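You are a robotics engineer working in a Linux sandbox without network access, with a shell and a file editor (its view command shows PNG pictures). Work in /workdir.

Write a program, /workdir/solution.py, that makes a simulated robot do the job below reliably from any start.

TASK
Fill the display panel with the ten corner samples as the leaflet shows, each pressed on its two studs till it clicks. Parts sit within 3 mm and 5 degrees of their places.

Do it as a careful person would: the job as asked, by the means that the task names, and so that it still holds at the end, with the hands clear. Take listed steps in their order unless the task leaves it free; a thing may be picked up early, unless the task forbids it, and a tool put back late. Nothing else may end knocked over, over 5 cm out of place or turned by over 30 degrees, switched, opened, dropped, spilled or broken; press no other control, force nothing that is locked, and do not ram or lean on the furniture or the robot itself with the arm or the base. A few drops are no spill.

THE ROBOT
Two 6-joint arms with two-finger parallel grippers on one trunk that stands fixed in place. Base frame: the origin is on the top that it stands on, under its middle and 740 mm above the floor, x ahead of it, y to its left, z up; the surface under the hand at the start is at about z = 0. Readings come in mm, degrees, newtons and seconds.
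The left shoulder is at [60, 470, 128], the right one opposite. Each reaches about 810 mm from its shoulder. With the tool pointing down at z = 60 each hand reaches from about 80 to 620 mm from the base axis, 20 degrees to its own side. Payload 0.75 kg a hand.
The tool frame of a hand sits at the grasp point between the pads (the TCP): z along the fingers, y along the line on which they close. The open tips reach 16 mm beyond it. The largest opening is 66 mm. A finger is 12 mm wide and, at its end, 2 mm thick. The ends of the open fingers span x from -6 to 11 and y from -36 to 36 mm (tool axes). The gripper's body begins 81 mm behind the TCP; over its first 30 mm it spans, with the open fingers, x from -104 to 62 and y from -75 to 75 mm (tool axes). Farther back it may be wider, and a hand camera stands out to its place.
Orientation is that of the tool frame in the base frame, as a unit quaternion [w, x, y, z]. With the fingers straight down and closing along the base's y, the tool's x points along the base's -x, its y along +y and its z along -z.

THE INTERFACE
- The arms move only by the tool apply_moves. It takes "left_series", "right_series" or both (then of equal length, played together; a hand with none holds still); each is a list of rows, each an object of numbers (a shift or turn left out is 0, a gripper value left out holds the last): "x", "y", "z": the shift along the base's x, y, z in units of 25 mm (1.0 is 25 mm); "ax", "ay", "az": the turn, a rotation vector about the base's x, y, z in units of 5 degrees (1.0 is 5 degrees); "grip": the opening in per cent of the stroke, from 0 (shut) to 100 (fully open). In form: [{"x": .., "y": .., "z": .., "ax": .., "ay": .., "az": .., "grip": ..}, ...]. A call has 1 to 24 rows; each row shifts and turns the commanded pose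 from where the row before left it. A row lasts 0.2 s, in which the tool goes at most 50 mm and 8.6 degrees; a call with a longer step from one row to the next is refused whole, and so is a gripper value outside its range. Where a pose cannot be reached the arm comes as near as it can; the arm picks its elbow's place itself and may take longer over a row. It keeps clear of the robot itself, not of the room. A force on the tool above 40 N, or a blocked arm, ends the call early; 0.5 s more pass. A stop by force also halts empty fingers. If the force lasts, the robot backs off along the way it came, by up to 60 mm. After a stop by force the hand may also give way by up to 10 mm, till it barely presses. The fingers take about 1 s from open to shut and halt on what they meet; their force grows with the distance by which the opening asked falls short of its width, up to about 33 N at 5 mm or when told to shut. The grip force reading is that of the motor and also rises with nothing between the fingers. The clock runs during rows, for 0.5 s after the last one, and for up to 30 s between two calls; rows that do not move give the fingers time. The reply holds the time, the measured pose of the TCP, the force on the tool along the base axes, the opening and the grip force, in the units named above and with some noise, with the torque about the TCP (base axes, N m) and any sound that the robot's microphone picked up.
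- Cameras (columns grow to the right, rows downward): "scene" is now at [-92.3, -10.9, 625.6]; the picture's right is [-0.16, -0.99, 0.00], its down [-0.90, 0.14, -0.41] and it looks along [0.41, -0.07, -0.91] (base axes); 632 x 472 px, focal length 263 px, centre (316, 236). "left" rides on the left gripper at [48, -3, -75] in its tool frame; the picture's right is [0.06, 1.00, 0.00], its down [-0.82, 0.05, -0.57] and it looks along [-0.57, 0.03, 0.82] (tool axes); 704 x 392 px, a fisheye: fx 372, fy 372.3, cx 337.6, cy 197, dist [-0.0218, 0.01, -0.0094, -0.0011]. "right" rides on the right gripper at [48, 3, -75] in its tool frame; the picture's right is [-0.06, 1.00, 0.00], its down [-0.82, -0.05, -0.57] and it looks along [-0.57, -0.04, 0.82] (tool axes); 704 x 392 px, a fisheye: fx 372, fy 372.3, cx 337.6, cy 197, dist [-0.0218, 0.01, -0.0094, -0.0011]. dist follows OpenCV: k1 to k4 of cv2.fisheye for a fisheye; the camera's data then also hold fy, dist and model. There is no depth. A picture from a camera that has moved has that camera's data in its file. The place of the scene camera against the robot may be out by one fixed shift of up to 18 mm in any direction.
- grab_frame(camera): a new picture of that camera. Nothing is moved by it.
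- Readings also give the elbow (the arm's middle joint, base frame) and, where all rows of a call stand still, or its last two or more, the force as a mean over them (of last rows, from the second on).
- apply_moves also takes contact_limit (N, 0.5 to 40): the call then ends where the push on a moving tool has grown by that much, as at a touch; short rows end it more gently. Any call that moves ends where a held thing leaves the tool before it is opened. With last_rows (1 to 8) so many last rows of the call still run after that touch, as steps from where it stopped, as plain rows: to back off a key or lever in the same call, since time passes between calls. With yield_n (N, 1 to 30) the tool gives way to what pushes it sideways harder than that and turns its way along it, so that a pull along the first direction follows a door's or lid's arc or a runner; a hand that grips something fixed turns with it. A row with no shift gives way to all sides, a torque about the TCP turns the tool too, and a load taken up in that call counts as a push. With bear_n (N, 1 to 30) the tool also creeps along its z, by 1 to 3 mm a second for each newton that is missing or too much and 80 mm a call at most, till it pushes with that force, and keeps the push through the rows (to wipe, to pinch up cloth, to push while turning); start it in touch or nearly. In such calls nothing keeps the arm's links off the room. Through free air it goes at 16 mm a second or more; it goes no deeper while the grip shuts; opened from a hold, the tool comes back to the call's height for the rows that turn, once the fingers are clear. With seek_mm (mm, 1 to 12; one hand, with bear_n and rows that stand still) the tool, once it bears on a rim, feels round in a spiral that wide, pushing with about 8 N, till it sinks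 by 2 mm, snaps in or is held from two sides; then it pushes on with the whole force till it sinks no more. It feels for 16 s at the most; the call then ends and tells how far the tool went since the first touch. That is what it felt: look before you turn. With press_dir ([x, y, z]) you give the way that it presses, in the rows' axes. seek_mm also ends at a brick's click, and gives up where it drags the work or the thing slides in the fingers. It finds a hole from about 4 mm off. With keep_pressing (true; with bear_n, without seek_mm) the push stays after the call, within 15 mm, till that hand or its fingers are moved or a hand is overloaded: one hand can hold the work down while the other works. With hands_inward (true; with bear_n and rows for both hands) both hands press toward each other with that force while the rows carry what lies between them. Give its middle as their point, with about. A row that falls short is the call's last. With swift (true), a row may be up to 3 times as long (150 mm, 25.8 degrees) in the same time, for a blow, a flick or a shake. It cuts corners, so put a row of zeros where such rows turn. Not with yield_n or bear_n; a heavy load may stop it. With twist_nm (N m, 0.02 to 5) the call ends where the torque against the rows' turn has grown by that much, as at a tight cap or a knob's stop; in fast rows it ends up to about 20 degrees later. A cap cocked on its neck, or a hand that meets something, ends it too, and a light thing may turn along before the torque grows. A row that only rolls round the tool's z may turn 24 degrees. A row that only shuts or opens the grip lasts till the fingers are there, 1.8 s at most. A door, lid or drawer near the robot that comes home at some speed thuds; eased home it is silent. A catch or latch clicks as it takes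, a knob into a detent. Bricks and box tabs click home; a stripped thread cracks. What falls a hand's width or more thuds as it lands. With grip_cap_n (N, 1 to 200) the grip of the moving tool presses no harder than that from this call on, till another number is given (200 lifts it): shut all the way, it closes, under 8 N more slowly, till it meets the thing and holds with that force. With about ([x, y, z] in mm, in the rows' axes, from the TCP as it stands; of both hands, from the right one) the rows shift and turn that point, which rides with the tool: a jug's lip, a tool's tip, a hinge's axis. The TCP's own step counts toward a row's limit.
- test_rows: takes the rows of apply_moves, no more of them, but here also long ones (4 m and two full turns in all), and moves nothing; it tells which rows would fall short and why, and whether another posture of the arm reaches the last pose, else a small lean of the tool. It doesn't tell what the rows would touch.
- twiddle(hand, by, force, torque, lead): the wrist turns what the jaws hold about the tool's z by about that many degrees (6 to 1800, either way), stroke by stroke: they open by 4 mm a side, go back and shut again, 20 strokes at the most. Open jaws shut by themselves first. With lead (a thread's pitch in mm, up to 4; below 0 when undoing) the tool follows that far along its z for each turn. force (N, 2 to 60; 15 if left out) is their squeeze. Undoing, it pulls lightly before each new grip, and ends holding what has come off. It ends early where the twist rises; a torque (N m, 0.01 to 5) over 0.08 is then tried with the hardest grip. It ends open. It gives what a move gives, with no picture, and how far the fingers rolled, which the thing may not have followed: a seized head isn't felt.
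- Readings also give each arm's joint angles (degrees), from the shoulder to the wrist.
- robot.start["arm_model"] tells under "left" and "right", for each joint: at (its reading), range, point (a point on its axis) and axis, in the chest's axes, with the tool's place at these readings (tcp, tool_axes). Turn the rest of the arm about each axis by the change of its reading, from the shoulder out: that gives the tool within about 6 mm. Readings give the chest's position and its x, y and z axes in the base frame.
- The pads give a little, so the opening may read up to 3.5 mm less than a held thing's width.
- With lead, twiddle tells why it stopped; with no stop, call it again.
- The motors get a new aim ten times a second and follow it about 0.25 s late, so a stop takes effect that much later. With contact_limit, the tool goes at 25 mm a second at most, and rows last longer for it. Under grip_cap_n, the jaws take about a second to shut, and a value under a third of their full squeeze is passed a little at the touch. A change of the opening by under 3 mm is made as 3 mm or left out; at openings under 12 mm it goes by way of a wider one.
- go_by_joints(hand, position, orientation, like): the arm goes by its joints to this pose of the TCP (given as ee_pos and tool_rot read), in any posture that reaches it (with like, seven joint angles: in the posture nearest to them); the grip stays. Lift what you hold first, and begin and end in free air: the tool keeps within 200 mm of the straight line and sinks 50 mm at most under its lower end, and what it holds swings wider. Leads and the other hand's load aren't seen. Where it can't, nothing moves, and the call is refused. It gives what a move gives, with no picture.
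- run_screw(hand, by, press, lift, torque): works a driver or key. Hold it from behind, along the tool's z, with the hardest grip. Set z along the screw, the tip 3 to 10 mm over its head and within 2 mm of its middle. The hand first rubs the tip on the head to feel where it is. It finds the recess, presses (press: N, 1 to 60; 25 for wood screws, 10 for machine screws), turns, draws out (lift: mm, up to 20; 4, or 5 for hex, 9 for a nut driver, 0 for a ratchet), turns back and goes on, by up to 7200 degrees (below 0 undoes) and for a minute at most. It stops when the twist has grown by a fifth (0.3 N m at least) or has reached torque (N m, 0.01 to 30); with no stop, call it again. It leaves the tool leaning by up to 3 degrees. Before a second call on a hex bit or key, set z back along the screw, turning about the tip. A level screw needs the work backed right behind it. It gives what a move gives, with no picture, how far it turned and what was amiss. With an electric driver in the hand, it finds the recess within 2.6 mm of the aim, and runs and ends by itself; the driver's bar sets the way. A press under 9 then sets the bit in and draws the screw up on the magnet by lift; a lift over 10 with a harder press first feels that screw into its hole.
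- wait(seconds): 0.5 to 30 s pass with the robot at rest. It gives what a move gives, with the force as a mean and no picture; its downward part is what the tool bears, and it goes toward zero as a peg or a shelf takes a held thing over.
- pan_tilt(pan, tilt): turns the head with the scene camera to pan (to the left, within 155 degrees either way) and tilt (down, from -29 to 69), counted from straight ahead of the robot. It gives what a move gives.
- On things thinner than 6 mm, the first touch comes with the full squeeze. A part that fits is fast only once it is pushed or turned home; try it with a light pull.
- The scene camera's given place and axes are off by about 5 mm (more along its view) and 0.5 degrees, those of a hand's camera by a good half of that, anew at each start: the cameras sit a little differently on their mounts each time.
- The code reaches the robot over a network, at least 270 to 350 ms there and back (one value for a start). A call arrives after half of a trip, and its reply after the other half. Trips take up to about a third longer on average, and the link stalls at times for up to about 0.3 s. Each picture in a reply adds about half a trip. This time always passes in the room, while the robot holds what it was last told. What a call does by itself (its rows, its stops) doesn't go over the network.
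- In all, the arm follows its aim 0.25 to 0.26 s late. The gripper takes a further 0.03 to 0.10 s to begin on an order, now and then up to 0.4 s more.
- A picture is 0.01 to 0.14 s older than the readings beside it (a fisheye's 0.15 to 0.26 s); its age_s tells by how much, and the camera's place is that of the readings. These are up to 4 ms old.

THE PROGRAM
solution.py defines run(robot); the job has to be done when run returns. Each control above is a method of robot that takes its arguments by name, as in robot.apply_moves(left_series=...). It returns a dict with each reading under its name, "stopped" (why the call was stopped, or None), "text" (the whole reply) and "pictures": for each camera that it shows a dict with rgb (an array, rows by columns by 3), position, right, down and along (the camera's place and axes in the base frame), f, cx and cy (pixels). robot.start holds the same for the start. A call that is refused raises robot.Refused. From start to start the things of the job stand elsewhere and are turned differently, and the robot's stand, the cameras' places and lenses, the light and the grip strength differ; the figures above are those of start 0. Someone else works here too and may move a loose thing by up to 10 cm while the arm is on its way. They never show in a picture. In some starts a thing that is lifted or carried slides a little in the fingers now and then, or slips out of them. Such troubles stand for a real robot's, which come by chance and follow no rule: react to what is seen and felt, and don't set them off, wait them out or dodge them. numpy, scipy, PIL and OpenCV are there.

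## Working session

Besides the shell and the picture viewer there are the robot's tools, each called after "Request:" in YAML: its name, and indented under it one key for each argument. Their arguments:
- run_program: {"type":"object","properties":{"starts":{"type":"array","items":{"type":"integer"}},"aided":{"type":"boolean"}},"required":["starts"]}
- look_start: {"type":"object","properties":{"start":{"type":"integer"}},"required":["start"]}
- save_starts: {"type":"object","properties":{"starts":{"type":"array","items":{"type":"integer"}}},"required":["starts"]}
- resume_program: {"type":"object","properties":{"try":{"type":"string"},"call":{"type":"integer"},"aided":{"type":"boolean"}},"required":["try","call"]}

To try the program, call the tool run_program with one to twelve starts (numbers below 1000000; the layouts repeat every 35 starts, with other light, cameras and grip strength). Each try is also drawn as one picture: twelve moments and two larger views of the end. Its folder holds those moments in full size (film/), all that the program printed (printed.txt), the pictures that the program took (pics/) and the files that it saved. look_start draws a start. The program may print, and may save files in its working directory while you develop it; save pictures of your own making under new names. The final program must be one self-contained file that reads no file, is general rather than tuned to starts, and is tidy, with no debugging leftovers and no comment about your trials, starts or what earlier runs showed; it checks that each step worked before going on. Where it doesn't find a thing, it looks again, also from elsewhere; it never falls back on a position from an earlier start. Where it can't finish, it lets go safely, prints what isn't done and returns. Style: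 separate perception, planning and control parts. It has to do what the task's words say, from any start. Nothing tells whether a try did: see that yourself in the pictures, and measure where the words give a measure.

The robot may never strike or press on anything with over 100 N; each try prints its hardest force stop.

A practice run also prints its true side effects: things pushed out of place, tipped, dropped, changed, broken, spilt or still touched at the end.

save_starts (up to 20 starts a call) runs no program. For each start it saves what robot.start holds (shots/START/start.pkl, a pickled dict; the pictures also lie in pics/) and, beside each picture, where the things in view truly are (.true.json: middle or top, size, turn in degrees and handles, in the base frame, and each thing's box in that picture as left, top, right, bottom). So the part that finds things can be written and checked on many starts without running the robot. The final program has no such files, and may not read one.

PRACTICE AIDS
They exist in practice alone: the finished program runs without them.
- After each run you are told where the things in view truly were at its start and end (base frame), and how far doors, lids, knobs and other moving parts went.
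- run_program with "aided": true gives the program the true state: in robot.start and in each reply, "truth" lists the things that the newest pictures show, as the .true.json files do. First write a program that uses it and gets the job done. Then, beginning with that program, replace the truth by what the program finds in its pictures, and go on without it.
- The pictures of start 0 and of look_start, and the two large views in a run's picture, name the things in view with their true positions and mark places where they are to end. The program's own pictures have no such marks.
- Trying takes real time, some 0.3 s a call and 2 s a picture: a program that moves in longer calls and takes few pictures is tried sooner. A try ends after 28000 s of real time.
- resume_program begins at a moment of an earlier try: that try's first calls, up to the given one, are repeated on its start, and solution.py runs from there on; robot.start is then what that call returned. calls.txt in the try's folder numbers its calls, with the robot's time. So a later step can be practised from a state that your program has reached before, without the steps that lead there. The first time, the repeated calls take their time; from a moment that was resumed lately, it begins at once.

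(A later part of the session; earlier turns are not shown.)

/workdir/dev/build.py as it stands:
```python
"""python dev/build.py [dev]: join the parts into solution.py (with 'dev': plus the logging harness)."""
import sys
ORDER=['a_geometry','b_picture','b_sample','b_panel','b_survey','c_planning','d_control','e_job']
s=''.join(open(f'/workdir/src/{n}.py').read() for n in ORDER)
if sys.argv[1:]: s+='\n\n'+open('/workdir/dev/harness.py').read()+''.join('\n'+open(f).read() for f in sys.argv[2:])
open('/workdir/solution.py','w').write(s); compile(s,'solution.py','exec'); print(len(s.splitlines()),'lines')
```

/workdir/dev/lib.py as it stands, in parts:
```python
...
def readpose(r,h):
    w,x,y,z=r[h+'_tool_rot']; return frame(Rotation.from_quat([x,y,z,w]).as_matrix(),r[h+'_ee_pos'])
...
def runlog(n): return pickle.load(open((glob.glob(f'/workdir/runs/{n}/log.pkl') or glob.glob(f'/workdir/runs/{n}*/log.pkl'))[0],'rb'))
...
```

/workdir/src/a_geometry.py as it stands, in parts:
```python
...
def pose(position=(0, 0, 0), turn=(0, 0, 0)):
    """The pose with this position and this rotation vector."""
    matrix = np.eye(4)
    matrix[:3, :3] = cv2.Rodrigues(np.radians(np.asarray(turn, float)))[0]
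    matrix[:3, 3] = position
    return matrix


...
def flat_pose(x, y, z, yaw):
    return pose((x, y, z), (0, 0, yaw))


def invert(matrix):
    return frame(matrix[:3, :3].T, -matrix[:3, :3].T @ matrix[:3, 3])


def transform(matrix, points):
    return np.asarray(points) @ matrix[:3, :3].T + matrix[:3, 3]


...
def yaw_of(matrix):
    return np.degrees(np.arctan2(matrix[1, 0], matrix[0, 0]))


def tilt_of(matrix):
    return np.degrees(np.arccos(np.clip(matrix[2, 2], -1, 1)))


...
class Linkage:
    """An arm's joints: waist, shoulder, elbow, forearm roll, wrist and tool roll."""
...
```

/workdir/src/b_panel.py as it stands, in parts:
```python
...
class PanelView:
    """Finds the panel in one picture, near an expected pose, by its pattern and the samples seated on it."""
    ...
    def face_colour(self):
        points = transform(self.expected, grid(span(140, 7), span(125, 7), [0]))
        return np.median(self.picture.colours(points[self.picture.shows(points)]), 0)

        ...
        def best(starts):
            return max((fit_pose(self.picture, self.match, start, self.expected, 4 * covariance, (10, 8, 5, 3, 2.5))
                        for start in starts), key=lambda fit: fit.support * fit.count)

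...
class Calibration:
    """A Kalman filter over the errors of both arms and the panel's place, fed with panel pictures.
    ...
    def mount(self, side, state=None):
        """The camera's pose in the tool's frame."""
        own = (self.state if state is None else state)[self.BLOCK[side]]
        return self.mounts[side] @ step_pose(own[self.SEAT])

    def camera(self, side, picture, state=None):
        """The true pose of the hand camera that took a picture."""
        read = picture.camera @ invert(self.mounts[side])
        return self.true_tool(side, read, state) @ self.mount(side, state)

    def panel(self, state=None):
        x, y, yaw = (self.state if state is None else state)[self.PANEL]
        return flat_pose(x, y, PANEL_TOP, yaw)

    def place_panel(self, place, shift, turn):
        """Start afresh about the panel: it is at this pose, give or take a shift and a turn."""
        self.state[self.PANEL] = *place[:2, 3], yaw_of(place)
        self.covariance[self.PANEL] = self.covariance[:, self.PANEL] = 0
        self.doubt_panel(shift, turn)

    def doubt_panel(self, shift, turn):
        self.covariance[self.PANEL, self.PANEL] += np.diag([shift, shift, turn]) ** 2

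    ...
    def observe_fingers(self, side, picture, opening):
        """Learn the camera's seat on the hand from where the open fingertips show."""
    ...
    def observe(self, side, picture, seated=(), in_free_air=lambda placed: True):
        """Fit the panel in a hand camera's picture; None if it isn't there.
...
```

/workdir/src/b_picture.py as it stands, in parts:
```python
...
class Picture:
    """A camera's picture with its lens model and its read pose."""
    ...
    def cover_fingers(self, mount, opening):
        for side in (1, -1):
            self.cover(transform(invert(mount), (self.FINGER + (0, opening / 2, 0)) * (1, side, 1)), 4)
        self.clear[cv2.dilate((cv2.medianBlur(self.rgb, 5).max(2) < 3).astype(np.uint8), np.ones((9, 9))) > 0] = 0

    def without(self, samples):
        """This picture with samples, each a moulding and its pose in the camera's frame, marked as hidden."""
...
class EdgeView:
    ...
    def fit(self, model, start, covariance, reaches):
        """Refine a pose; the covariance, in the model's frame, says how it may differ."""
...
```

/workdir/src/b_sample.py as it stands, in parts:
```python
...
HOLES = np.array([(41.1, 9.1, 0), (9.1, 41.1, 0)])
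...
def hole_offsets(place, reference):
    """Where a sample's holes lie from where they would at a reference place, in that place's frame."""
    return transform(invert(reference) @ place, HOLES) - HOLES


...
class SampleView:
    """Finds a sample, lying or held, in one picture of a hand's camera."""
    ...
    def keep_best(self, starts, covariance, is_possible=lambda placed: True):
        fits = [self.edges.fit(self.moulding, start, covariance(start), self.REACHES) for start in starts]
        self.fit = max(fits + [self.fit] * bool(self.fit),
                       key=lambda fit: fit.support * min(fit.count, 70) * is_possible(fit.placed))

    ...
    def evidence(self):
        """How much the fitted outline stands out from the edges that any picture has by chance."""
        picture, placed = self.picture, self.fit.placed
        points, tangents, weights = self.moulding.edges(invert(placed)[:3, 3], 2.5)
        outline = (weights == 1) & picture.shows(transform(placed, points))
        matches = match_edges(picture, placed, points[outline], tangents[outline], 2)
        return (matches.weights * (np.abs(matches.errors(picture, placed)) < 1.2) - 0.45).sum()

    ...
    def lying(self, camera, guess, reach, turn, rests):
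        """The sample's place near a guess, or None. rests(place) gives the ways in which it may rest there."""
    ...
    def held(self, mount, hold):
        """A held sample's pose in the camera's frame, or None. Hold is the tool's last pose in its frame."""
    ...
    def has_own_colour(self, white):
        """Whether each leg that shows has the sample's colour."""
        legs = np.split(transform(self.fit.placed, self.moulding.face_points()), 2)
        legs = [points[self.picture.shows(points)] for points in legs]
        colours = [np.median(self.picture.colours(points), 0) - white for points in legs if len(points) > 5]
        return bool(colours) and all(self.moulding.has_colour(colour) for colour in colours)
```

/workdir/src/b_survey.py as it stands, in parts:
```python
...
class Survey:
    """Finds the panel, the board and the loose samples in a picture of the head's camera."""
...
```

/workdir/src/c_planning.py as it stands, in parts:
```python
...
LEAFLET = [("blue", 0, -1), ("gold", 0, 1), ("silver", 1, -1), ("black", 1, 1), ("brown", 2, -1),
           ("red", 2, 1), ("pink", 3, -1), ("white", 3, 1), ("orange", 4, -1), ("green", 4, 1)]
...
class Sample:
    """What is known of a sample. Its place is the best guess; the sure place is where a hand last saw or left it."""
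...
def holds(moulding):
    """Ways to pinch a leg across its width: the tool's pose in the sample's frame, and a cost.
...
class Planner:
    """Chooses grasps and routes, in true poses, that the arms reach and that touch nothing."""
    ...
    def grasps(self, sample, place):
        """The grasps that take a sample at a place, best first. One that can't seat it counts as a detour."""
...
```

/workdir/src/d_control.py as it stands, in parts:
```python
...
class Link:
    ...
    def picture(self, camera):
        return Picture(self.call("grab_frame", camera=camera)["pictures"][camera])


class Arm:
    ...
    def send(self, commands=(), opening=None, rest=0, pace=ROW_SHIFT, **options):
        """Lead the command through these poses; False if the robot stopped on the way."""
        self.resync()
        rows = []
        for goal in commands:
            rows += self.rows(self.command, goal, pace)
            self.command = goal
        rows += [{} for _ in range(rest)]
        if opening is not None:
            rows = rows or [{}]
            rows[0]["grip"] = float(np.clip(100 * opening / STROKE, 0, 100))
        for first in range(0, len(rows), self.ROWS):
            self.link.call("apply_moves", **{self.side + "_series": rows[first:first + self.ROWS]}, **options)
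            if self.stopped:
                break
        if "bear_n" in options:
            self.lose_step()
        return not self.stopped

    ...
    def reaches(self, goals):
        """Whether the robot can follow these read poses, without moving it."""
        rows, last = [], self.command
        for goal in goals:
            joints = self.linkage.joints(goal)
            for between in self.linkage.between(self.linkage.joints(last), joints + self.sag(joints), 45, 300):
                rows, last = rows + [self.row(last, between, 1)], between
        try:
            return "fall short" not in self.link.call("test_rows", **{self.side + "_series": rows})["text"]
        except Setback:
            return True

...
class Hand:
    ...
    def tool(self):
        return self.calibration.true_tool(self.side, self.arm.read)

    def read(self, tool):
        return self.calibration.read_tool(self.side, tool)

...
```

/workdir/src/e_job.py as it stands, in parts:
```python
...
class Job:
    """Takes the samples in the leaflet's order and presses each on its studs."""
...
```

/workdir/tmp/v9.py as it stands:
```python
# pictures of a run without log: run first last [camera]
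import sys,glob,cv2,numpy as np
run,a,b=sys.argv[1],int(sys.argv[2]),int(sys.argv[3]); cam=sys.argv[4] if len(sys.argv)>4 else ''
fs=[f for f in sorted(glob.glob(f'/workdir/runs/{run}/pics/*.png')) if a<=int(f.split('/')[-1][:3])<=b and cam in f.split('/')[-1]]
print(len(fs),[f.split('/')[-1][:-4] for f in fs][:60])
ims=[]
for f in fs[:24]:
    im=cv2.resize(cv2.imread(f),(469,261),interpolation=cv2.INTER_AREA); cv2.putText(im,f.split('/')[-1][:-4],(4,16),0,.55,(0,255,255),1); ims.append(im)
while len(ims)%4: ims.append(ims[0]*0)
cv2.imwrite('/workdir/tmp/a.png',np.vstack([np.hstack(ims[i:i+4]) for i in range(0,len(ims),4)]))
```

View /workdir/tmp/a.png

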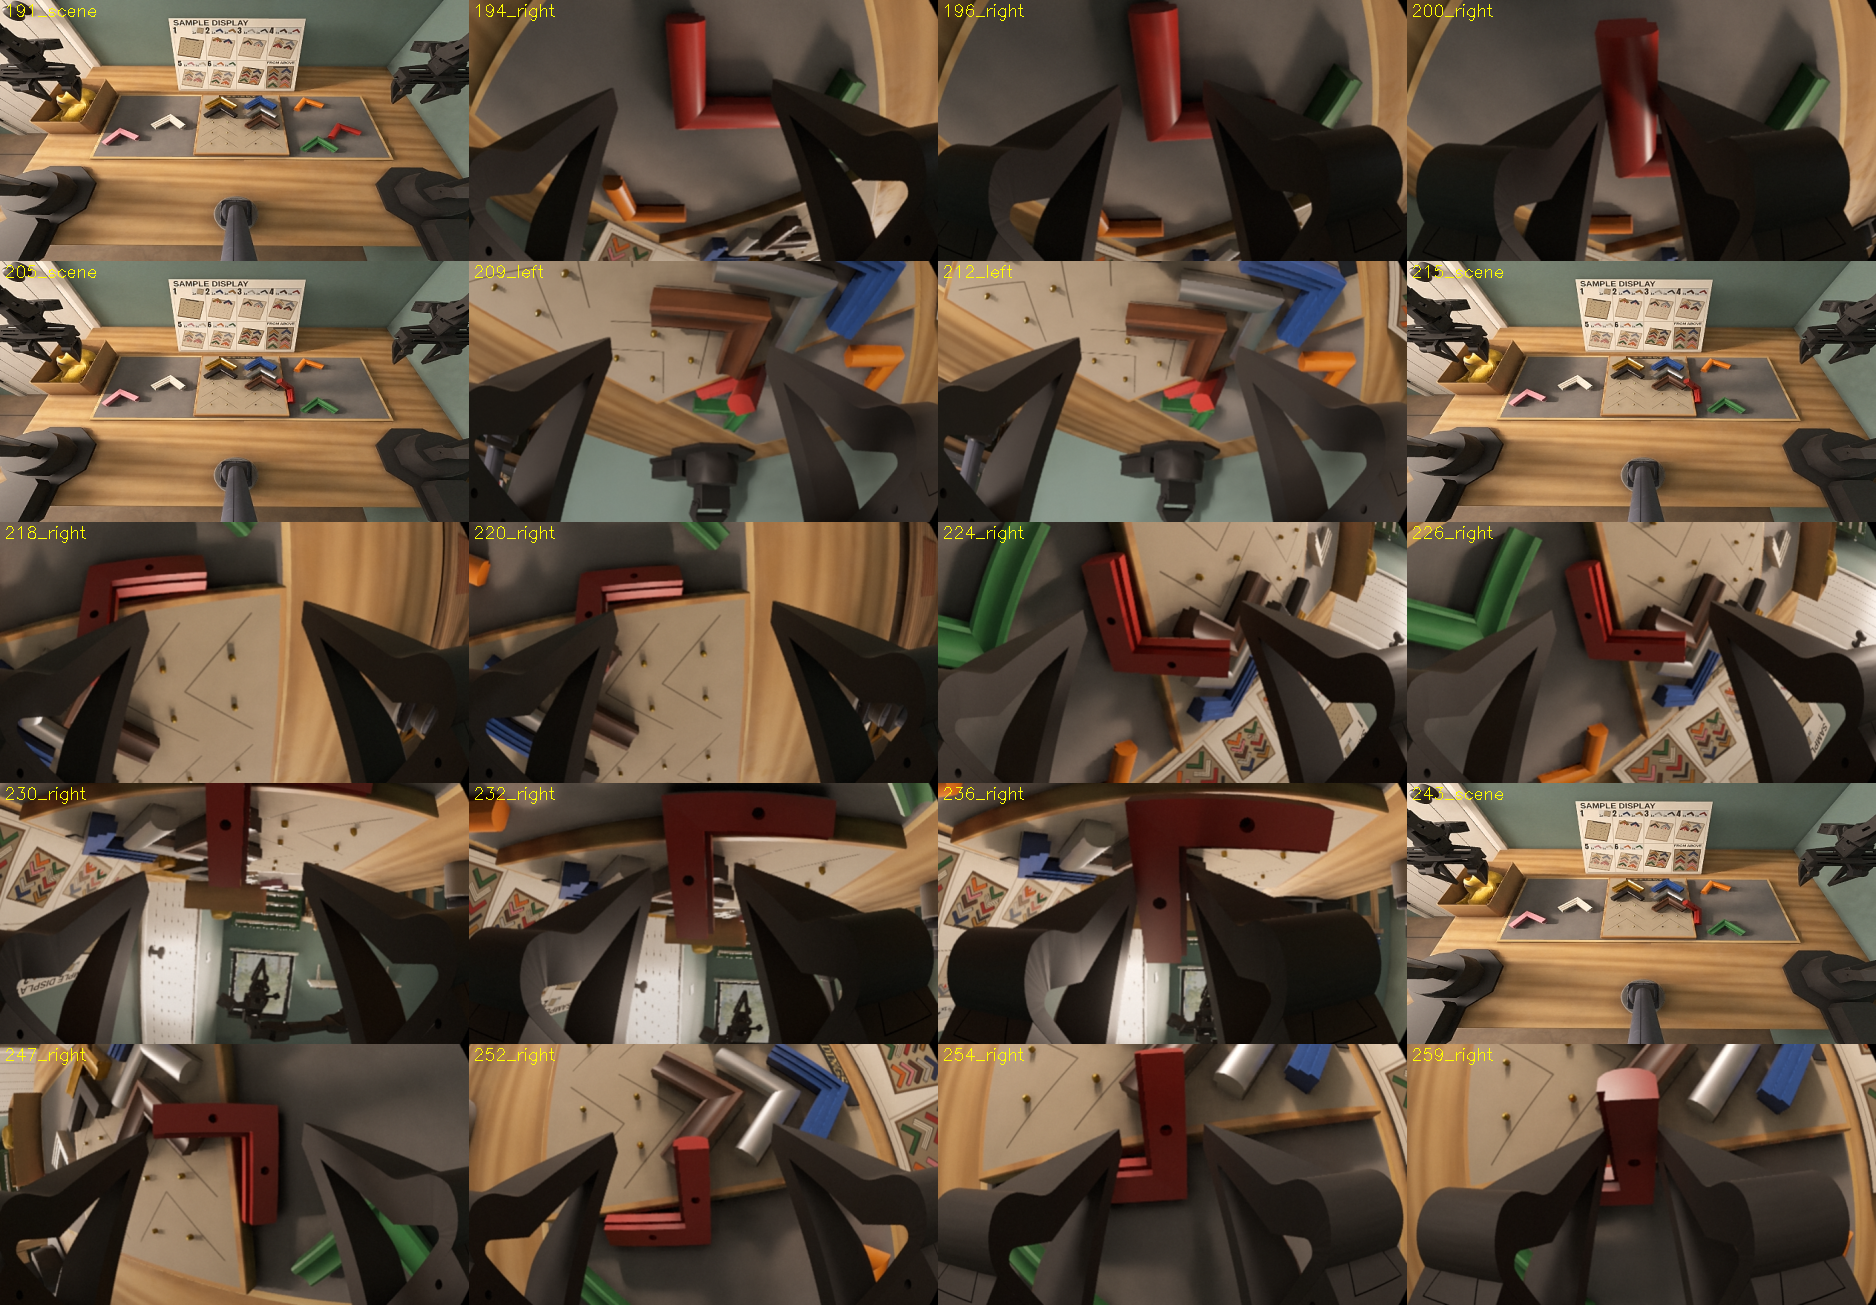

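```bash
cd /workdir; cat > dev/short.py <<'E'
# practice only: stops early
Job.ATTEMPTS=4
_do=Job.do
def _mount(j,s,_m=Job.mount):
    if s.name=='red': raise SystemError('enough')
    return _m(j,s)
Job.mount=_mount
_run2=run
def run(robot):
    with suppress(SystemError): _run2(robot)
E
python dev/build.py dev dev/short.py
```

```text
2164 lines
```

Request:
run_program:
  starts: [1021,1020]
  aided: true

```text
start 1021: the program ran to its end; ended at 321 s after 175 calls; force stops 0; side effects: none; picture: runs/032_start1021/film.png
truly, at the start (base frame, mm): gold corner sample middle [417.0, 345.0, 19.0], turned -78.0 degrees; black corner sample middle [464.0, 210.0, 18.0], turned -89.0 degrees; red corner sample middle [358.0, -240.0, 18.0], turned -77.0 degrees; white corner sample middle [358.0, 210.0, 18.0], turned -91.0 degrees; green corner sample middle [165.0, -227.0, 13.0], turned 109.0 degrees; blue corner sample middle [207.0, -372.0, 19.0], turned -74.0 degrees; silver corner sample middle [417.0, -453.0, 16.0], turned -20.0 degrees; brown corner sample middle [210.0, 213.0, 19.0], turned -176.0 degrees; pink corner sample middle [259.0, 357.0, 18.0], turned 102.0 degrees; orange corner sample middle [463.0, -240.0, 18.0], turned -76.0 degrees; display panel middle [357.0, -15.0, 20.0], turned -90.0 degrees; sample job board middle [357.0, -15.0, 5.0], turned -90.0 degrees; leaflet middle [645.0, 13.0, 133.0], turned -89.0 degrees; yellow shirt middle [424.0, 509.0, 36.0], its own corners (two of the hem, then the upper outer ends) [[319.0, 494.0, 6.0], [408.0, 469.0, 6.0], [493.0, 448.0, 12.0], [353.0, 565.0, 5.0]], the middle of its top edge [525.0, 559.0, 12.0], 21% lying open; shirt tray middle [422.0, 505.0, 45.0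], turned -90.0 degrees
truly, at the end (base frame, mm): gold corner sample middle [448.0, 50.0, 35.0], turned -90.0 degrees; black corner sample middle [400.0, 50.0, 34.0], turned -90.0 degrees; red corner sample middle [358.0, -240.0, 18.0], turned -77.0 degrees; white corner sample middle [358.0, 210.0, 18.0], turned -91.0 degrees; green corner sample middle [165.0, -227.0, 13.0], turned 109.0 degrees; blue corner sample middle [449.0, -78.0, 35.0], turned -90.0 degrees; silver corner sample middle [400.0, -78.0, 34.0], turned -90.0 degrees; brown corner sample middle [349.0, -78.0, 35.0], turned -90.0 degrees; pink corner sample middle [259.0, 357.0, 18.0], turned 102.0 degrees; orange corner sample middle [463.0, -240.0, 18.0], turned -76.0 degrees; display panel middle [356.0, -14.0, 20.0], turned -90.0 degrees; sample job board middle [357.0, -15.0, 5.0], turned -90.0 degrees; leaflet middle [645.0, 13.0, 133.0], turned -89.0 degrees

start 1020: the program ran to its end; ended at 270 s after 151 calls; force stops 0; side effects: none; picture: runs/032_start1020/film.png
truly, at the start (base frame, mm): gold corner sample middle [417.0, 345.0, 19.0], turned -78.0 degrees; black corner sample middle [464.0, 210.0, 18.0], turned -89.0 degrees; red corner sample middle [314.0, -291.0, 18.0], turned 101.0 degrees; white corner sample middle [358.0, 210.0, 18.0], turned -91.0 degrees; green corner sample middle [183.0, -227.0, 16.0], turned 111.0 degrees; blue corner sample middle [268.0, -442.0, 18.0], turned -132.0 degrees; silver corner sample middle [397.0, -443.0, 17.0], turned 111.0 degrees; brown corner sample middle [217.0, 192.0, 19.0], turned -30.0 degrees; pink corner sample middle [229.0, 368.0, 18.0], turned 118.0 degrees; orange corner sample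 middle [463.0, -240.0, 18.0], turned -76.0 degrees; display panel middle [357.0, -15.0, 20.0], turned -90.0 degrees; sample job board middle [357.0, -15.0, 5.0], turned -90.0 degrees; leaflet middle [643.0, -21.0, 133.0], turned -91.0 degrees
truly, at the end (base frame, mm): gold corner sample middle [450.0, 49.0, 35.0], turned -90.0 degrees; black corner sample middle [401.0, 49.0, 34.0], turned -90.0 degrees; red corner sample middle [314.0, -291.0, 18.0], turned 101.0 degrees; white corner sample middle [358.0, 210.0, 18.0], turned -91.0 degrees; green corner sample middle [183.0, -227.0, 16.0], turned 111.0 degrees; blue corner sample middle [450.0, -79.0, 35.0], turned -90.0 degrees; silver corner sample middle [401.0, -79.0, 34.0], turned -90.0 degrees; brown corner sample middle [350.0, -79.0, 35.0], turned -90.0 degrees; pink corner sample middle [229.0, 368.0, 18.0], turned 118.0 degrees; orange corner sample middle [463.0, -240.0, 18.0], turned -76.0 degrees; display panel middle [357.0, -15.0, 20.0], turned -90.0 degrees; sample job board middle [357.0, -15.0, 5.0], turned -90.0 degrees; leaflet middle [643.0, -21.0, 133.0], turned -91.0 degrees
```

```bash
cd /workdir; grep -E "==|SETBACK|put down|!" runs/032_start1021/trace.txt | grep -v snap | cut -c1-170; echo; grep -E "==|SETBACK|put down|!" runs/032_start1020/trace.txt | grep -v snap| cut -c1-170; awk '$2>225' runs/031_start1021/calls.txt | tr '\n' ';' | sed 's/ s / /g; s/apply_moves/am/g; s/grab_frame/GF/g; s/test_rows/T/g' | cut -c1-1700;  ls runs/031_start1021/pics/*.png | sed 's/.*\///; s/.png//' | tail -32| tr '\n' ' '
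```

```text
 23    53 == blue right at [ 197.6 -370.8   18.3  149.8    0. ] hold [32.6 10.5 22.4] lean 12 flipped False
 39    94    ! apply_moves stopped in row 6 (right hand): it sank and bears again, or is held from two sides; the commanded pose is now t  
 49   117    ! apply_moves stopped in row 6 (right hand): it sank and bears again, or is held from two sides; the commanded pose is now t  
 60   135 == gold left at [413.3 347.2  19.  149.8   0. ] hold [42.  11.5 21.5] lean 0 flipped True
 91   179 == silver right at [ 419.2 -467.    14.2 -159.8   11.3] hold [34.   9.5 21.5] lean 0 flipped False
122   236 == black left at [458.1 212.3  18.  134.8   0. ] hold [ 9.  33.  21.5] lean 0 flipped False
152   277 == brown left at [205.7 218.1  19.   50.8   0. ] hold [40.9 11.5 22.3] lean 10 flipped False
    if s.name=='red': raise SystemError('enough')

 23    53 == blue right at [ 263.7 -441.1   16.9   90.4    8.8] hold [36.  10.5 21.5] lean 0 flipped False
 52   103 == gold left at [412.7 345.6  19.  150.4   0. ] hold [42.  11.5 21.5] lean 0 flipped True
 77   140 == silver right at [ 400.9 -442.9   16.1  -17.6    8.5] hold [34.   9.5 21.5] lean 0 flipped False
 94   176    ! apply_moves stopped in row 6 (right hand): it sank and bears again, or is held from two sides; the commanded pose is now t  
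105   193 == black left at [459.9 209.1  18.  135.4   0. ] hold [ 9.  33.  21.5] lean 0 flipped False
121   228    ! apply_moves stopped in row 6 (left hand): it sank and bears again, or is held from two sides; the commanded pose is now th  
131   239 == brown left at [ 214.1  186.8   19.  -164.6    0. ] hold [40.9 11.5 22.3] lean 10 flipped False
    if s.name=='red': raise SystemError('enough')
111 228.7 am;112 229.1 T;113 234.8 am;114 235.1 GF;115 236.9 am;116 237.2 GF;117 239.7 am;118 240.9 am;119 242.6 am;120 242.9 GF;121 245.6 am;122 245.9 GF;123 248.2 am;124 249.5 am;125 250.7 am;126 251.0 GF;127 254.5 am;128 254.8 GF;129 256.8 am;130 258.0 am;131 259.3 am;132 260.9 am;133 262.1 am;134 263.7 am;135 264.0 GF;136 265.7 T;137 271.4 am;138 273.1 am;139 273.4 GF;140 274.7 T;141 280.4 am;142 286.0 am;143 286.3 GF;144 288.2 am;145 288.5 GF;146 290.9 am;147 292.3 am;148 293.7 am;149 294.0 GF;150 299.1 am;151 300.9 am;152 302.4 am;153 303.6 am;154 304.8 am;155 306.4 am;156 307.0 T;157 311.1 am;158 311.4 GF;159 315.1 am;160 315.4 GF;161 318.6 T;162 321.5 am;163 321.8 GF;164 323.1 T;165 324.9 am;166 325.2 GF;167 327.1 am;168 328.4 am;169 331.2 am;170 331.5 GF;171 335.1 GF;172 338.4 T;173 341.3 am;174 341.6 GF;175 354.6 am;176 354.9 GF;177 376.8 T;178 379.2 am;179 379.5 GF;180 396.5 am;181 396.8 GF;182 400.2 GF;183 403.9 T;184 408.1 am;185 408.4 GF;186 421.1 am;187 421.4 GF;188 442.9 T;189 447.7 am;190 448.0 GF;191 462.1 am;192 463.4 am;193 466.2 am;194 466.5 GF;195 470.2 GF;196 473.1 T;197 476.4 am;198 476.7 GF;199 488.2 am;200 488.5 GF;201 508.9 T;202 511.8 am;203 512.1 GF;204 526.1 am;205 526.4 GF;206 539.0 am;207 539.4 GF;208 542.3 GF;209 545.1 T;210 548.6 am;211 548.9 GF;212 563.7 am;213 564.0 GF;214 587.3 am;215 587.6 GF;216 590.6 GF;217 593.8 T;218 599.5 am;219 600.5 am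;220 600.8 GF;221 612.5 am;222 612.8 GF;223 635.8 am;224 636.8 am;225 637.1 GF;226 640.2 GF;227 643.6 T;228 648.9 am;229 649.2 GF;230 662.9 am;231 663.1 GF;232 698.5 am;
188_left 191_scene 194_left 197_left 201_scene 202_scene 205_left 208_left 212_left 214_scene 215_scene 218_left 220_left 225_left 229_scene 230_scene 233_left 235_left 239_left 241_left 244_scene 245_scene 248_right 250_right 253_scene 254_scene 258_right 260_right 264_scene 265_scene 268_right 270_right 
```

```bash
cd /workdir; python tmp/v9.py 031_start1021 165 222
```

```text
17 ['167_left', '172_left', '174_left', '178_left', '188_left', '191_scene', '194_left', '197_left', '201_scene', '202_scene', '205_left', '208_left', '212_left', '214_scene', '215_scene', '218_left', '220_left']
```

View /workdir/tmp/a.png

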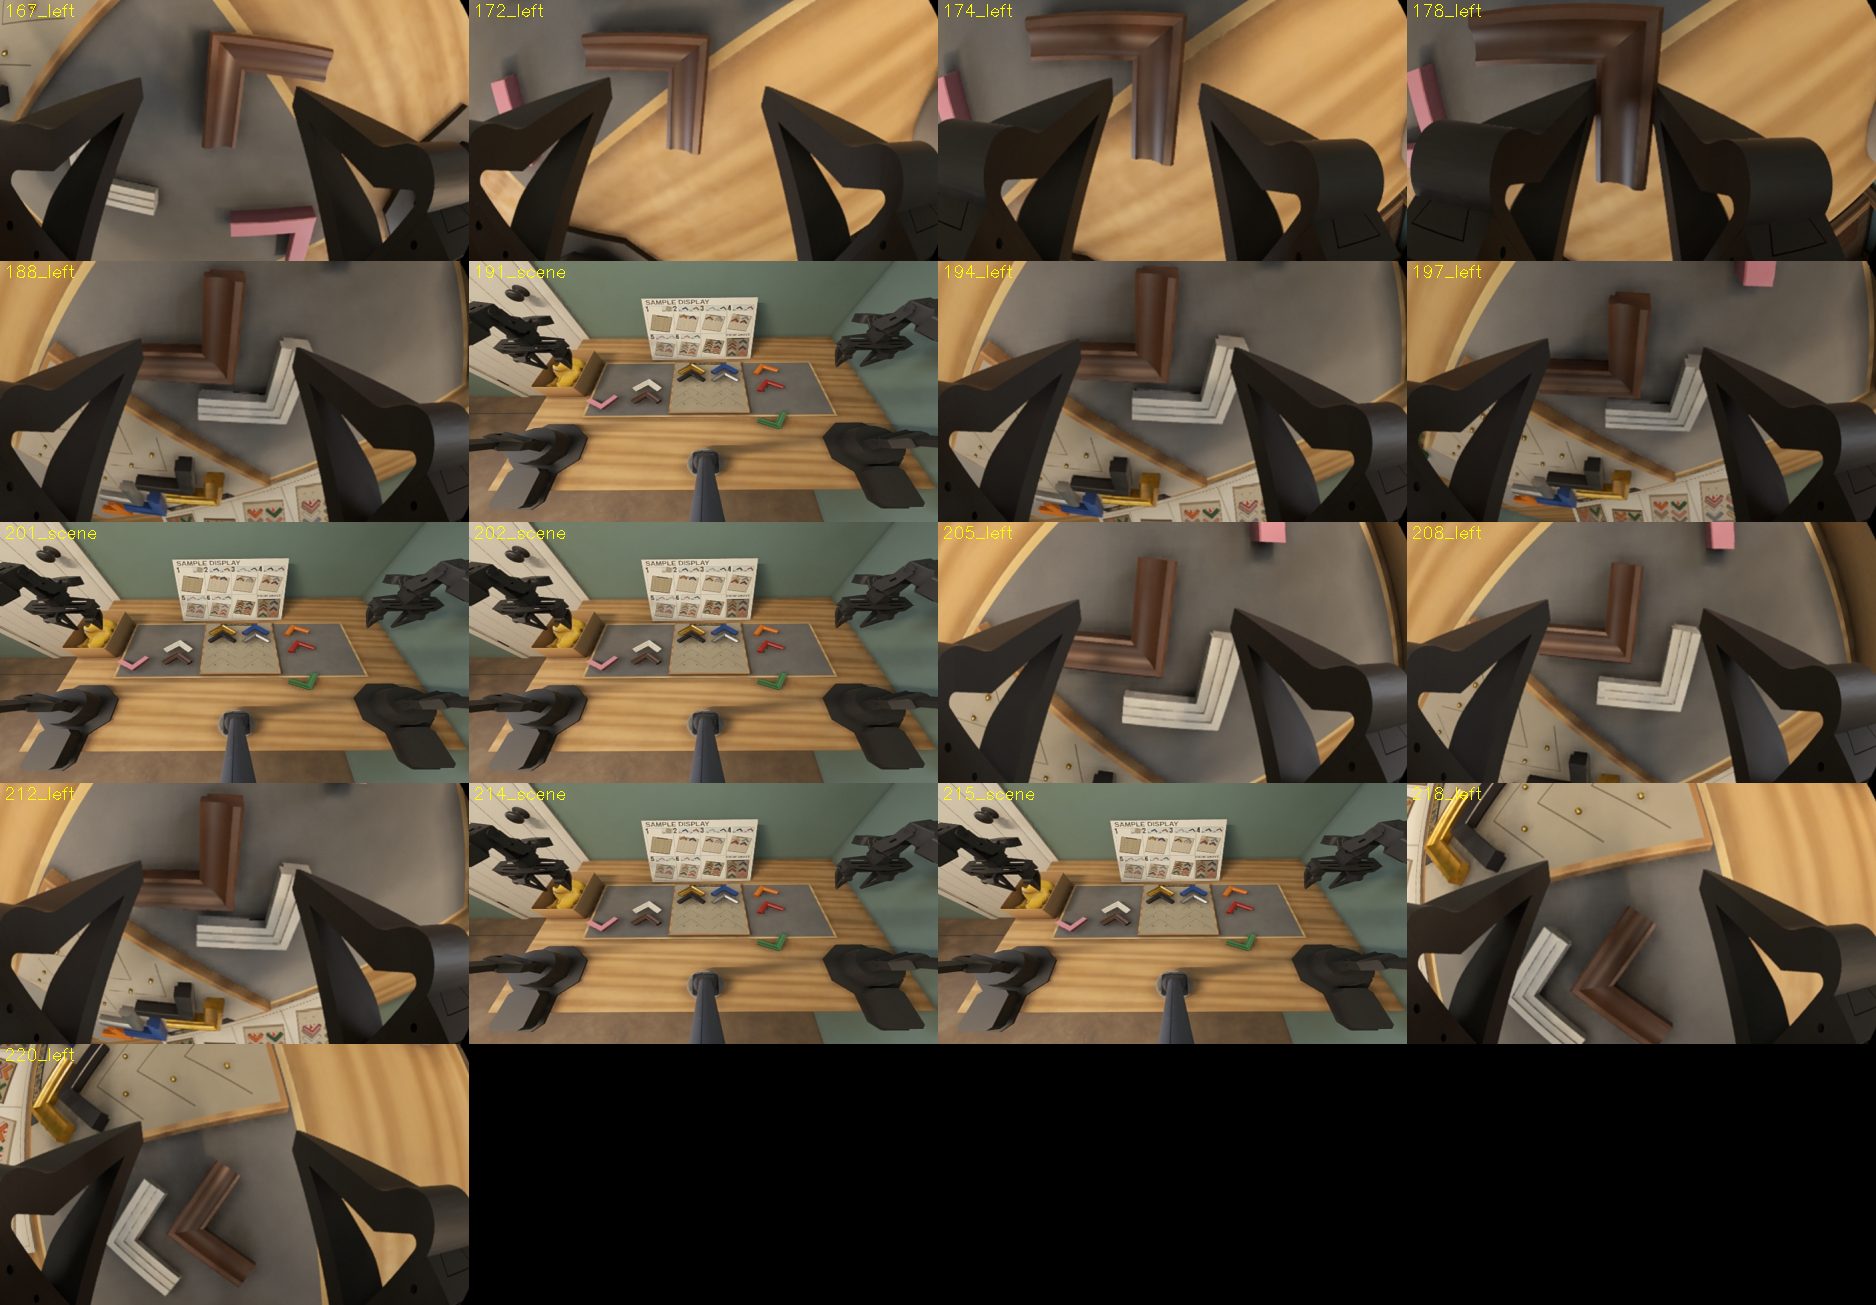

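```bash
cd /workdir; cat runs/031_start1021/pics/188_left.json | tr -d ' \n' | cut -c1-600; echo; ls runs/031_start1021/pics/*.png | sed 's/.*\///; s/.png//' | head -62| tr '\n' ' '; cat > tmp/rp.py <<'E'
exec(open('/workdir/dev/lib.py').read())
np.set_printoptions(precision=1,suppress=True,linewidth=220)
def pic(run,n):
    f=glob.glob(f'/workdir/runs/{run}/pics/{n:03d}_*.png')[0] if isinstance(n,int) else f'/workdir/runs/{run}/pics/{n}.png'
    j=json.load(open(f[:-3]+'json')); j['rgb']=cv2.imread(f)[...,::-1].copy(); return j
E
python - <<'E'
import pickle
L=pickle.load(open('/workdir/runs/032_start1021/log.pkl','rb'))
print({k:(v if k!='rgb' else v.shape) for k,v in L[0][2]['pictures']['left'].items()})
E
grep -E "panel|lying|holes" runs/032_start1021/trace.txt | cut -c1-180 | head -30
```

```text
{"position":[227.8,280.8,149.6],"right":[0.676,0.7355,-0.0461],"down":[0.5215,-0.4333,0.735],"along":[0.5206,-0.5209,-0.6765],"f":372.0,"cx":337.6,"cy":197.0,"fy":372.3,"dist":[-0.0218,0.01,-0.0094,-0.0011],"model":"fisheye","age_s":0.253}

000_left 000_right 000_scene 002_scene 008_left 012_left 015_left 019_right 023_right 026_right 028_scene 033_right 035_right 040_right 043_right 047_right 053_right 056_right 067_right 073_left 075_left 080_left 083_left 086_left 089_left 097_left 103_right 105_right 110_right 114_right 116_right 122_right 125_right 135_right 140_left 142_left 146_left 148_left 153_left 155_left 163_left 167_left 172_left 174_left 178_left 188_left 191_scene 194_left 197_left 201_scene 202_scene 205_left 208_left 212_left 214_scene 215_scene 218_left 220_left 225_left 229_scene 230_scene 233_left {'position': array([280.9, 125.5, 296.3]), 'right': array([-0.0541,  0.9984,  0.0139]), 'down': array([0.8227, 0.0367, 0.5672]), 'along': array([ 0.5657,  0.0421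, -0.8235]), 'f': 372.0, 'cx': 337.6, 'cy': 197.0, 'fy': 372.3, 'dist': array([-0.0218,  0.01  , -0.0094, -0.0011]), 'model': 'fisheye', 'age_s': 0.243, 'rgb': (392, 704, 3)}
  7    10   panel left (253, 0.92) [357.8 -10.4   0.2] [ 3.2  0.3 -3.6] ([357.0, -15.0, 20.0], -90.0)
 10    20   panel left (250, 0.93) [356.9  -7.7   0.2] [ 3.4  0.4 -3.7] ([357.0, -15.0, 20.0], -90.0)
 12    25   panel left (146, 0.97) [357.7  -8.    0.2] [ 3.4  0.5 -3.7] ([357.0, -15.0, 20.0], -90.0)
 15    33   panel right (250, 0.93) [355.3 -10.1  -0.1] [-4.1  0.8  1.7] ([357.0, -15.0, 20.0], -90.0)
 18    43   panel right (251, 0.93) [354.2 -11.5  -0.1] [-4.4  0.5  1.8] ([357.0, -15.0, 20.0], -90.0)
 20    48   panel right (134, 0.89) [353.  -12.6  -0.2] [-4.4  0.4  1.7] ([357.0, -15.0, 20.0], -90.0)
 26    64   lying blue True 0.97 283 moved [-3.7 -2.8  2.3 -0.  -0.1  0.6] z,tilt [11.3  0.1] ([207.0, -372.0, 19.0], -74.0, 0, [9.0, 28.0])
 34    76   holes [ 1.9 -1.  22.8  2.1 -0.8 22.4] (110, 0.89) F [-6.5 -6.  -1.3]
 36    78   holes [ 1.7 -0.6  8.   1.7 -0.6  8.3] (101, 0.86) F [-0.9 -0.3  0.7]
 38    81   holes [ 1.8 -0.6  6.1  1.8 -0.7  6. ] (96, 0.83) F [ 1.6  1.4 16.1]
 40    94   holes [-0.2  0.5  4.8 -0.1  0.6  4.9] (103, 0.85) F [-0.6 -1.8  9.5]
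 44    99   holes [ 0.9 -0.4  9.7  1.  -0.2  9.6] (106, 0.88) F [5.6 5.1 0.2]
 48   104   holes [2.1 0.8 6.2 2.1 0.8 6.2] (97, 0.83) F [ 1.2  0.4 13.3]
 50   117   holes [-0.2  0.6  2.  -0.   0.7  2.3] (105, 0.85) F [-0.5 -1.5  9.5]
 63   139   lying gold True 0.97 219 moved [ 3.5  3.3 -3.7  0.  -0.4 -3.3] z,tilt [5.3 0.4] ([417.0, 345.0, 19.0], -78.0, 0, [9.0, 29.0])
 71   150   holes [-0.4  1.3 37.8 -0.3  1.4 36.4] (69, 0.99) F [-5.6  5.4 -0.9]
 75   156   holes [ 2.2 -0.5  8.2  2.2 -0.4  7.9] (51, 0.98) F [ 0.7 -0.4 -3.5]
 81   164   holes [ 0.8 -0.2  1.3  0.8 -0.2  1.3] (45, 0.96) F [ 3.1 -2.1  7.1]
 94   187   lying silver True 1.0 150 moved [  2.6 -13.4   0.5  -2.6  -3.6   2.7] z,tilt [ 7.6 11.3] ([418.0, -453.0, 16.0], -20.0, 10, [-1.0, 33.0])
103   205   holes [ 2.4 -1.6 33.6  2.3 -1.6 33.7] (205, 0.94) F [-4.  -5.  -1.2]
107   210   holes [1.9 0.1 7.6 1.8 0.  8. ] (131, 0.94) F [ 6.5  6.9 -1.4]
110   215   holes [0.1 0.5 1.3 0.  0.4 1.6] (101, 0.9) F [-1.  -1.7  6.7]
124   242   lying black True 0.86 180 moved [-1.3  1.9 -2.1 -0.   0.1  1.5] z,tilt [6.9 0.1] ([464.0, 210.0, 18.0], -89.0, 0, [9.0, 27.0])
132   252   holes [-0.6  1.4 38.7 -0.6  1.5 38.8] (182, 0.9) F [-5.2  6.2 -1.5]
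136   257   holes [-1.3 -0.8  7.6 -1.3 -0.8  7.3] (106, 0.98) F [ 7.  -8.1 -1.2]
142   266   holes [0.4 0.2 1.1 0.4 0.2 1.1] (87, 0.85) F [ 2.  -1.4  6. ]
155   286   lying brown True 0.95 233 moved [-1.6  1.6 -4.2  1.8 -1.  -2.3] z,tilt [4.8 2. ] ([210.0, 213.0, 19.0], -176.0, 0, [9.0, 29.0])
164   305   holes [-1.2  1.1 31.7 -1.2  1.1 32.1] (202, 0.89) F [ 0.7 -1.2  0.5]
166   308   holes [0.4 0.3 9.4 0.5 0.4 9.1] (154, 0.92) F [-2.2  4.5  0.1]
168   311   holes [-0.4  0.1  1.5 -0.4  0.1  1.8] (130, 0.88) F [1.2 0.4 8.5]
```

```bash
cd /workdir; cat >> tmp/rp.py <<'E'
def begin(run,template):
    st=runlog(template)[0][2]; L={h:Linkage(st['arm_model'][h],np.array(st['chest position'])) for h in('left','right')}
    c=Calibration(L,{h:invert(readpose(st,h))@Picture(st['pictures'][h]).camera for h in L})
    sv=Survey(Picture(pic(run,'002_scene'))); pl=sv.panel(sv.picture.camera); c.place_panel(sv.picture.camera@pl,12,.5); panel=c.panel()
    board=invert(panel)@sv.board(panel@invert(pl),panel); white={}
    fs=sorted(glob.glob(f'/workdir/runs/{run}/pics/*.png'))[7:13]
    for f in fs:
        n=f.split('/')[-1][:-4]; side=n[4:]; p=Picture(pic(run,n)); c.observe_fingers(side,p,66.); p.cover_fingers(c.mount(side),66.); fit=c.observe(side,p); white[side]=PanelView(p,fit.placed).face_colour()
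    S=[Sample(*x) for x in LEAFLET]; P=Planner(c,S); P.board=c.panel()@board
    return c,{s.name:s for s in S},P,white
E
sed -i 's/\[7:13\]/[4:10]/' tmp/rp.py; cat > tmp/q5.py <<'E'
exec(open('/workdir/tmp/rp.py').read())
run='031_start1021'; c,S,P,white=begin(run,'032_start1021'); print(c.state[48:],c.state[18:24])
s=S['brown']; m=s.moulding
for n in (188,194,197,205,208,212,218):
    p=Picture(pic(run,n)); p.cover_fingers(c.mount('left'),66.); cam=c.camera('left',p)
    g=flat_pose(292,208,9,135)@pose(-m.middle*(1,1,0))
    v=SampleView(p,m); pl=v.lying(cam,g,20,18,partial(P.rests,s)); q=cam@v.fit.placed
    print(n,pl is not None,round(v.fit.support,2),v.fit.count,round(v.evidence(),1),v.has_own_colour(white['left']),transform(q,m.middle)-(0,0,m.height/2),round(tilt_of(q),1),round(yaw_of(q)),len(P.grasps(s,q)))
E
OMP_NUM_THREADS=1 timeout 500 python tmp/q5.py
```

```text
[353.2 -12.4  -0.2] [ 3.1  0.7 -3.7 -0.1  0.2 -0.1]
188 True 0.9 238 56.5 True [281.7 210.5   5.9] 0.1 135 21
194 True 0.92 235 57.3 True [281.7 210.2   6. ] 0.2 135 21
197 True 0.95 234 55.7 True [281.7 210.4   5.7] 0.2 135 21
205 True 0.95 197 49.9 True [282.4 210.    7.1] 0.4 135 21
208 True 0.94 209 50.5 True [282.6 210.4   7.4] 0.4 135 21
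212 True 0.87 228 54.1 True [281.6 210.5   5.9] 0.2 135 21
218 True 0.98 217 55.1 True [281.2 210.    6.5] 0.5 135 21
```

```bash
cd /workdir; cat > tmp/q6.py <<'E'
exec(open('/workdir/tmp/rp.py').read())
run='031_start1021'; c,S,P,white=begin(run,'032_start1021')
def brown(n=188):
    s=S['brown']; m=s.moulding
    p=Picture(pic(run,n)); p.cover_fingers(c.mount('left'),66.); cam=c.camera('left',p)
    g=flat_pose(292,208,9,135)@pose(-m.middle*(1,1,0))
    v=SampleView(p,m); pl=v.lying(cam,g,20,18,partial(P.rests,s)); q=cam@v.fit.placed
    print('  brown',n,pl is not None,round(v.fit.support,2),round(v.evidence(),1),transform(q,m.middle)-(0,0,m.height/2),round(tilt_of(q),1),len(P.grasps(s,q)))
seq=[('blue','right',[40,43,47,53,56],67),('gold','left',[80,83,86,89],97),('silver','right',[110,114,116,122,125],135),('black','left',[146,148,153,155],163)]
for name,side,hs,last in seq:
    s=S[name]; m=s.moulding; seated=[(x.moulding,x.seat) for x in S.values() if x.seated]
    p=Picture(pic(run,hs[0])); p.cover_fingers(c.mount(side),m.width); best=None
    for hold,_ in holds(m):
        v=SampleView(p,m); tool=invert(c.mount(side)); v.keep_best([tool@invert(hold)],lambda _:np.diag([2,2,2,2,2,2.])**2)
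        if best is None or v.fit.count*v.fit.support>best[0]: best=(v.fit.count*v.fit.support,hold)
    hold=best[1]
    for n in hs:
        p=Picture(pic(run,n)); p.cover_fingers(c.mount(side),m.width); v=SampleView(p,m); pl=v.held(c.mount(side),hold)
        if pl is None: print(n,'not held'); continue
        hold=invert(c.mount(side)@pl)
        if n==hs[0]: continue
        f=c.observe(side,p.without([(m,pl)]),seated,lambda panel:transform(invert(panel)@pl,HOLES)[:,2].min()>7)
        print(n,name,round(v.fit.support,2),f and (f.count,round(f.support,2),hole_offsets(pl,f.placed@s.seat).ravel()),c.state[48:])
    c.doubt_panel(1,.2); p=Picture(pic(run,last)); p.cover_fingers(c.mount(side),42.)
    f=c.observe(side,p.without([(m,invert(c.camera(side,p))@c.panel()@s.seat)]),seated); print(last,f and (f.count,round(f.support,2)),c.state[48:]); s.seated=True
    if side=='left': brown()
E
OMP_NUM_THREADS=1 timeout 500 python tmp/q6.py
```

```text
43 blue 0.91 (108, 0.89, array([ 1.3, -1.8, 23.3,  0.8, -2.2, 23.4])) [351.6 -14.3  -0.2]
47 blue 0.92 (101, 0.83, array([ 1.2,  0.4, 11.2,  1.1,  0.3, 11.4])) [351.5 -14.3  -0.3]
53 blue 0.9 (96, 0.82, array([1.9, 0.6, 6.2, 2. , 0.7, 6.2])) [351.5 -14.3  -0.3]
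56 blue 0.89 (101, 0.83, array([-0.3, -0.1,  1.8, -0.2,  0. ,  1.7])) [351.5 -14.3  -0.3]
67 (160, 0.83) [351.5 -14.4  -0.3]
83 gold 0.98 (72, 0.99, array([-1.9,  0.7, 38.3, -1.7,  0.8, 38.6])) [351.3 -14.4  -0.3]
86 gold 0.98 (52, 0.98, array([-0.1, -0.4,  9.6, -0. , -0.3,  9.3])) [351.3 -14.4  -0.3]
89 gold 0.98 (45, 0.98, array([ 0.6, -0.1,  1.1,  0.6, -0.1,  1.3])) [351.3 -14.4  -0.3]
97 (62, 1.0) [351.5 -14.4  -0.2]
  brown 188 True 0.89 57.5 [280.9 209.    3.7] 0.5 1
114 silver 0.9 (212, 0.94, array([-0.5, -0.6, 36. , -0.4, -0.6, 34.8])) [351.4 -14.7  -0.3]
116 silver 0.93 (139, 0.95, array([ 2. , -1.1, 11.2,  1.8, -1.3, 11.3])) [351.4 -14.8  -0.2]
122 silver 0.88 (128, 0.94, array([ 2.2, -0.9,  5.7,  2.1, -1. ,  5.9])) [351.4 -14.8  -0.2]
125 silver 0.95 (97, 0.92, array([-0.1,  0.5,  1.5, -0.1,  0.5,  1.6])) [351.4 -14.8  -0.2]
135 (210, 0.85) [351.5 -15.   -0.2]
148 black 0.97 (155, 0.87, array([-1.5,  0.5, 39.1, -1.4,  0.7, 39.1])) [351.1 -14.7  -0.2]
153 black 0.96 (116, 0.97, array([-0.7, -0.1, 10. , -0.7, -0. ,  9.8])) [351.  -14.4  -0.2]
155 black 0.95 (92, 0.94, array([-0.4, -0.1,  1.7, -0.2,  0.1,  1.2])) [351.  -14.4  -0.2]
163 (189, 0.82) [350.8 -14.3  -0.2]
  brown 188 True 0.89 56.1 [280.1 209.6   3.4] 0.7 0
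```

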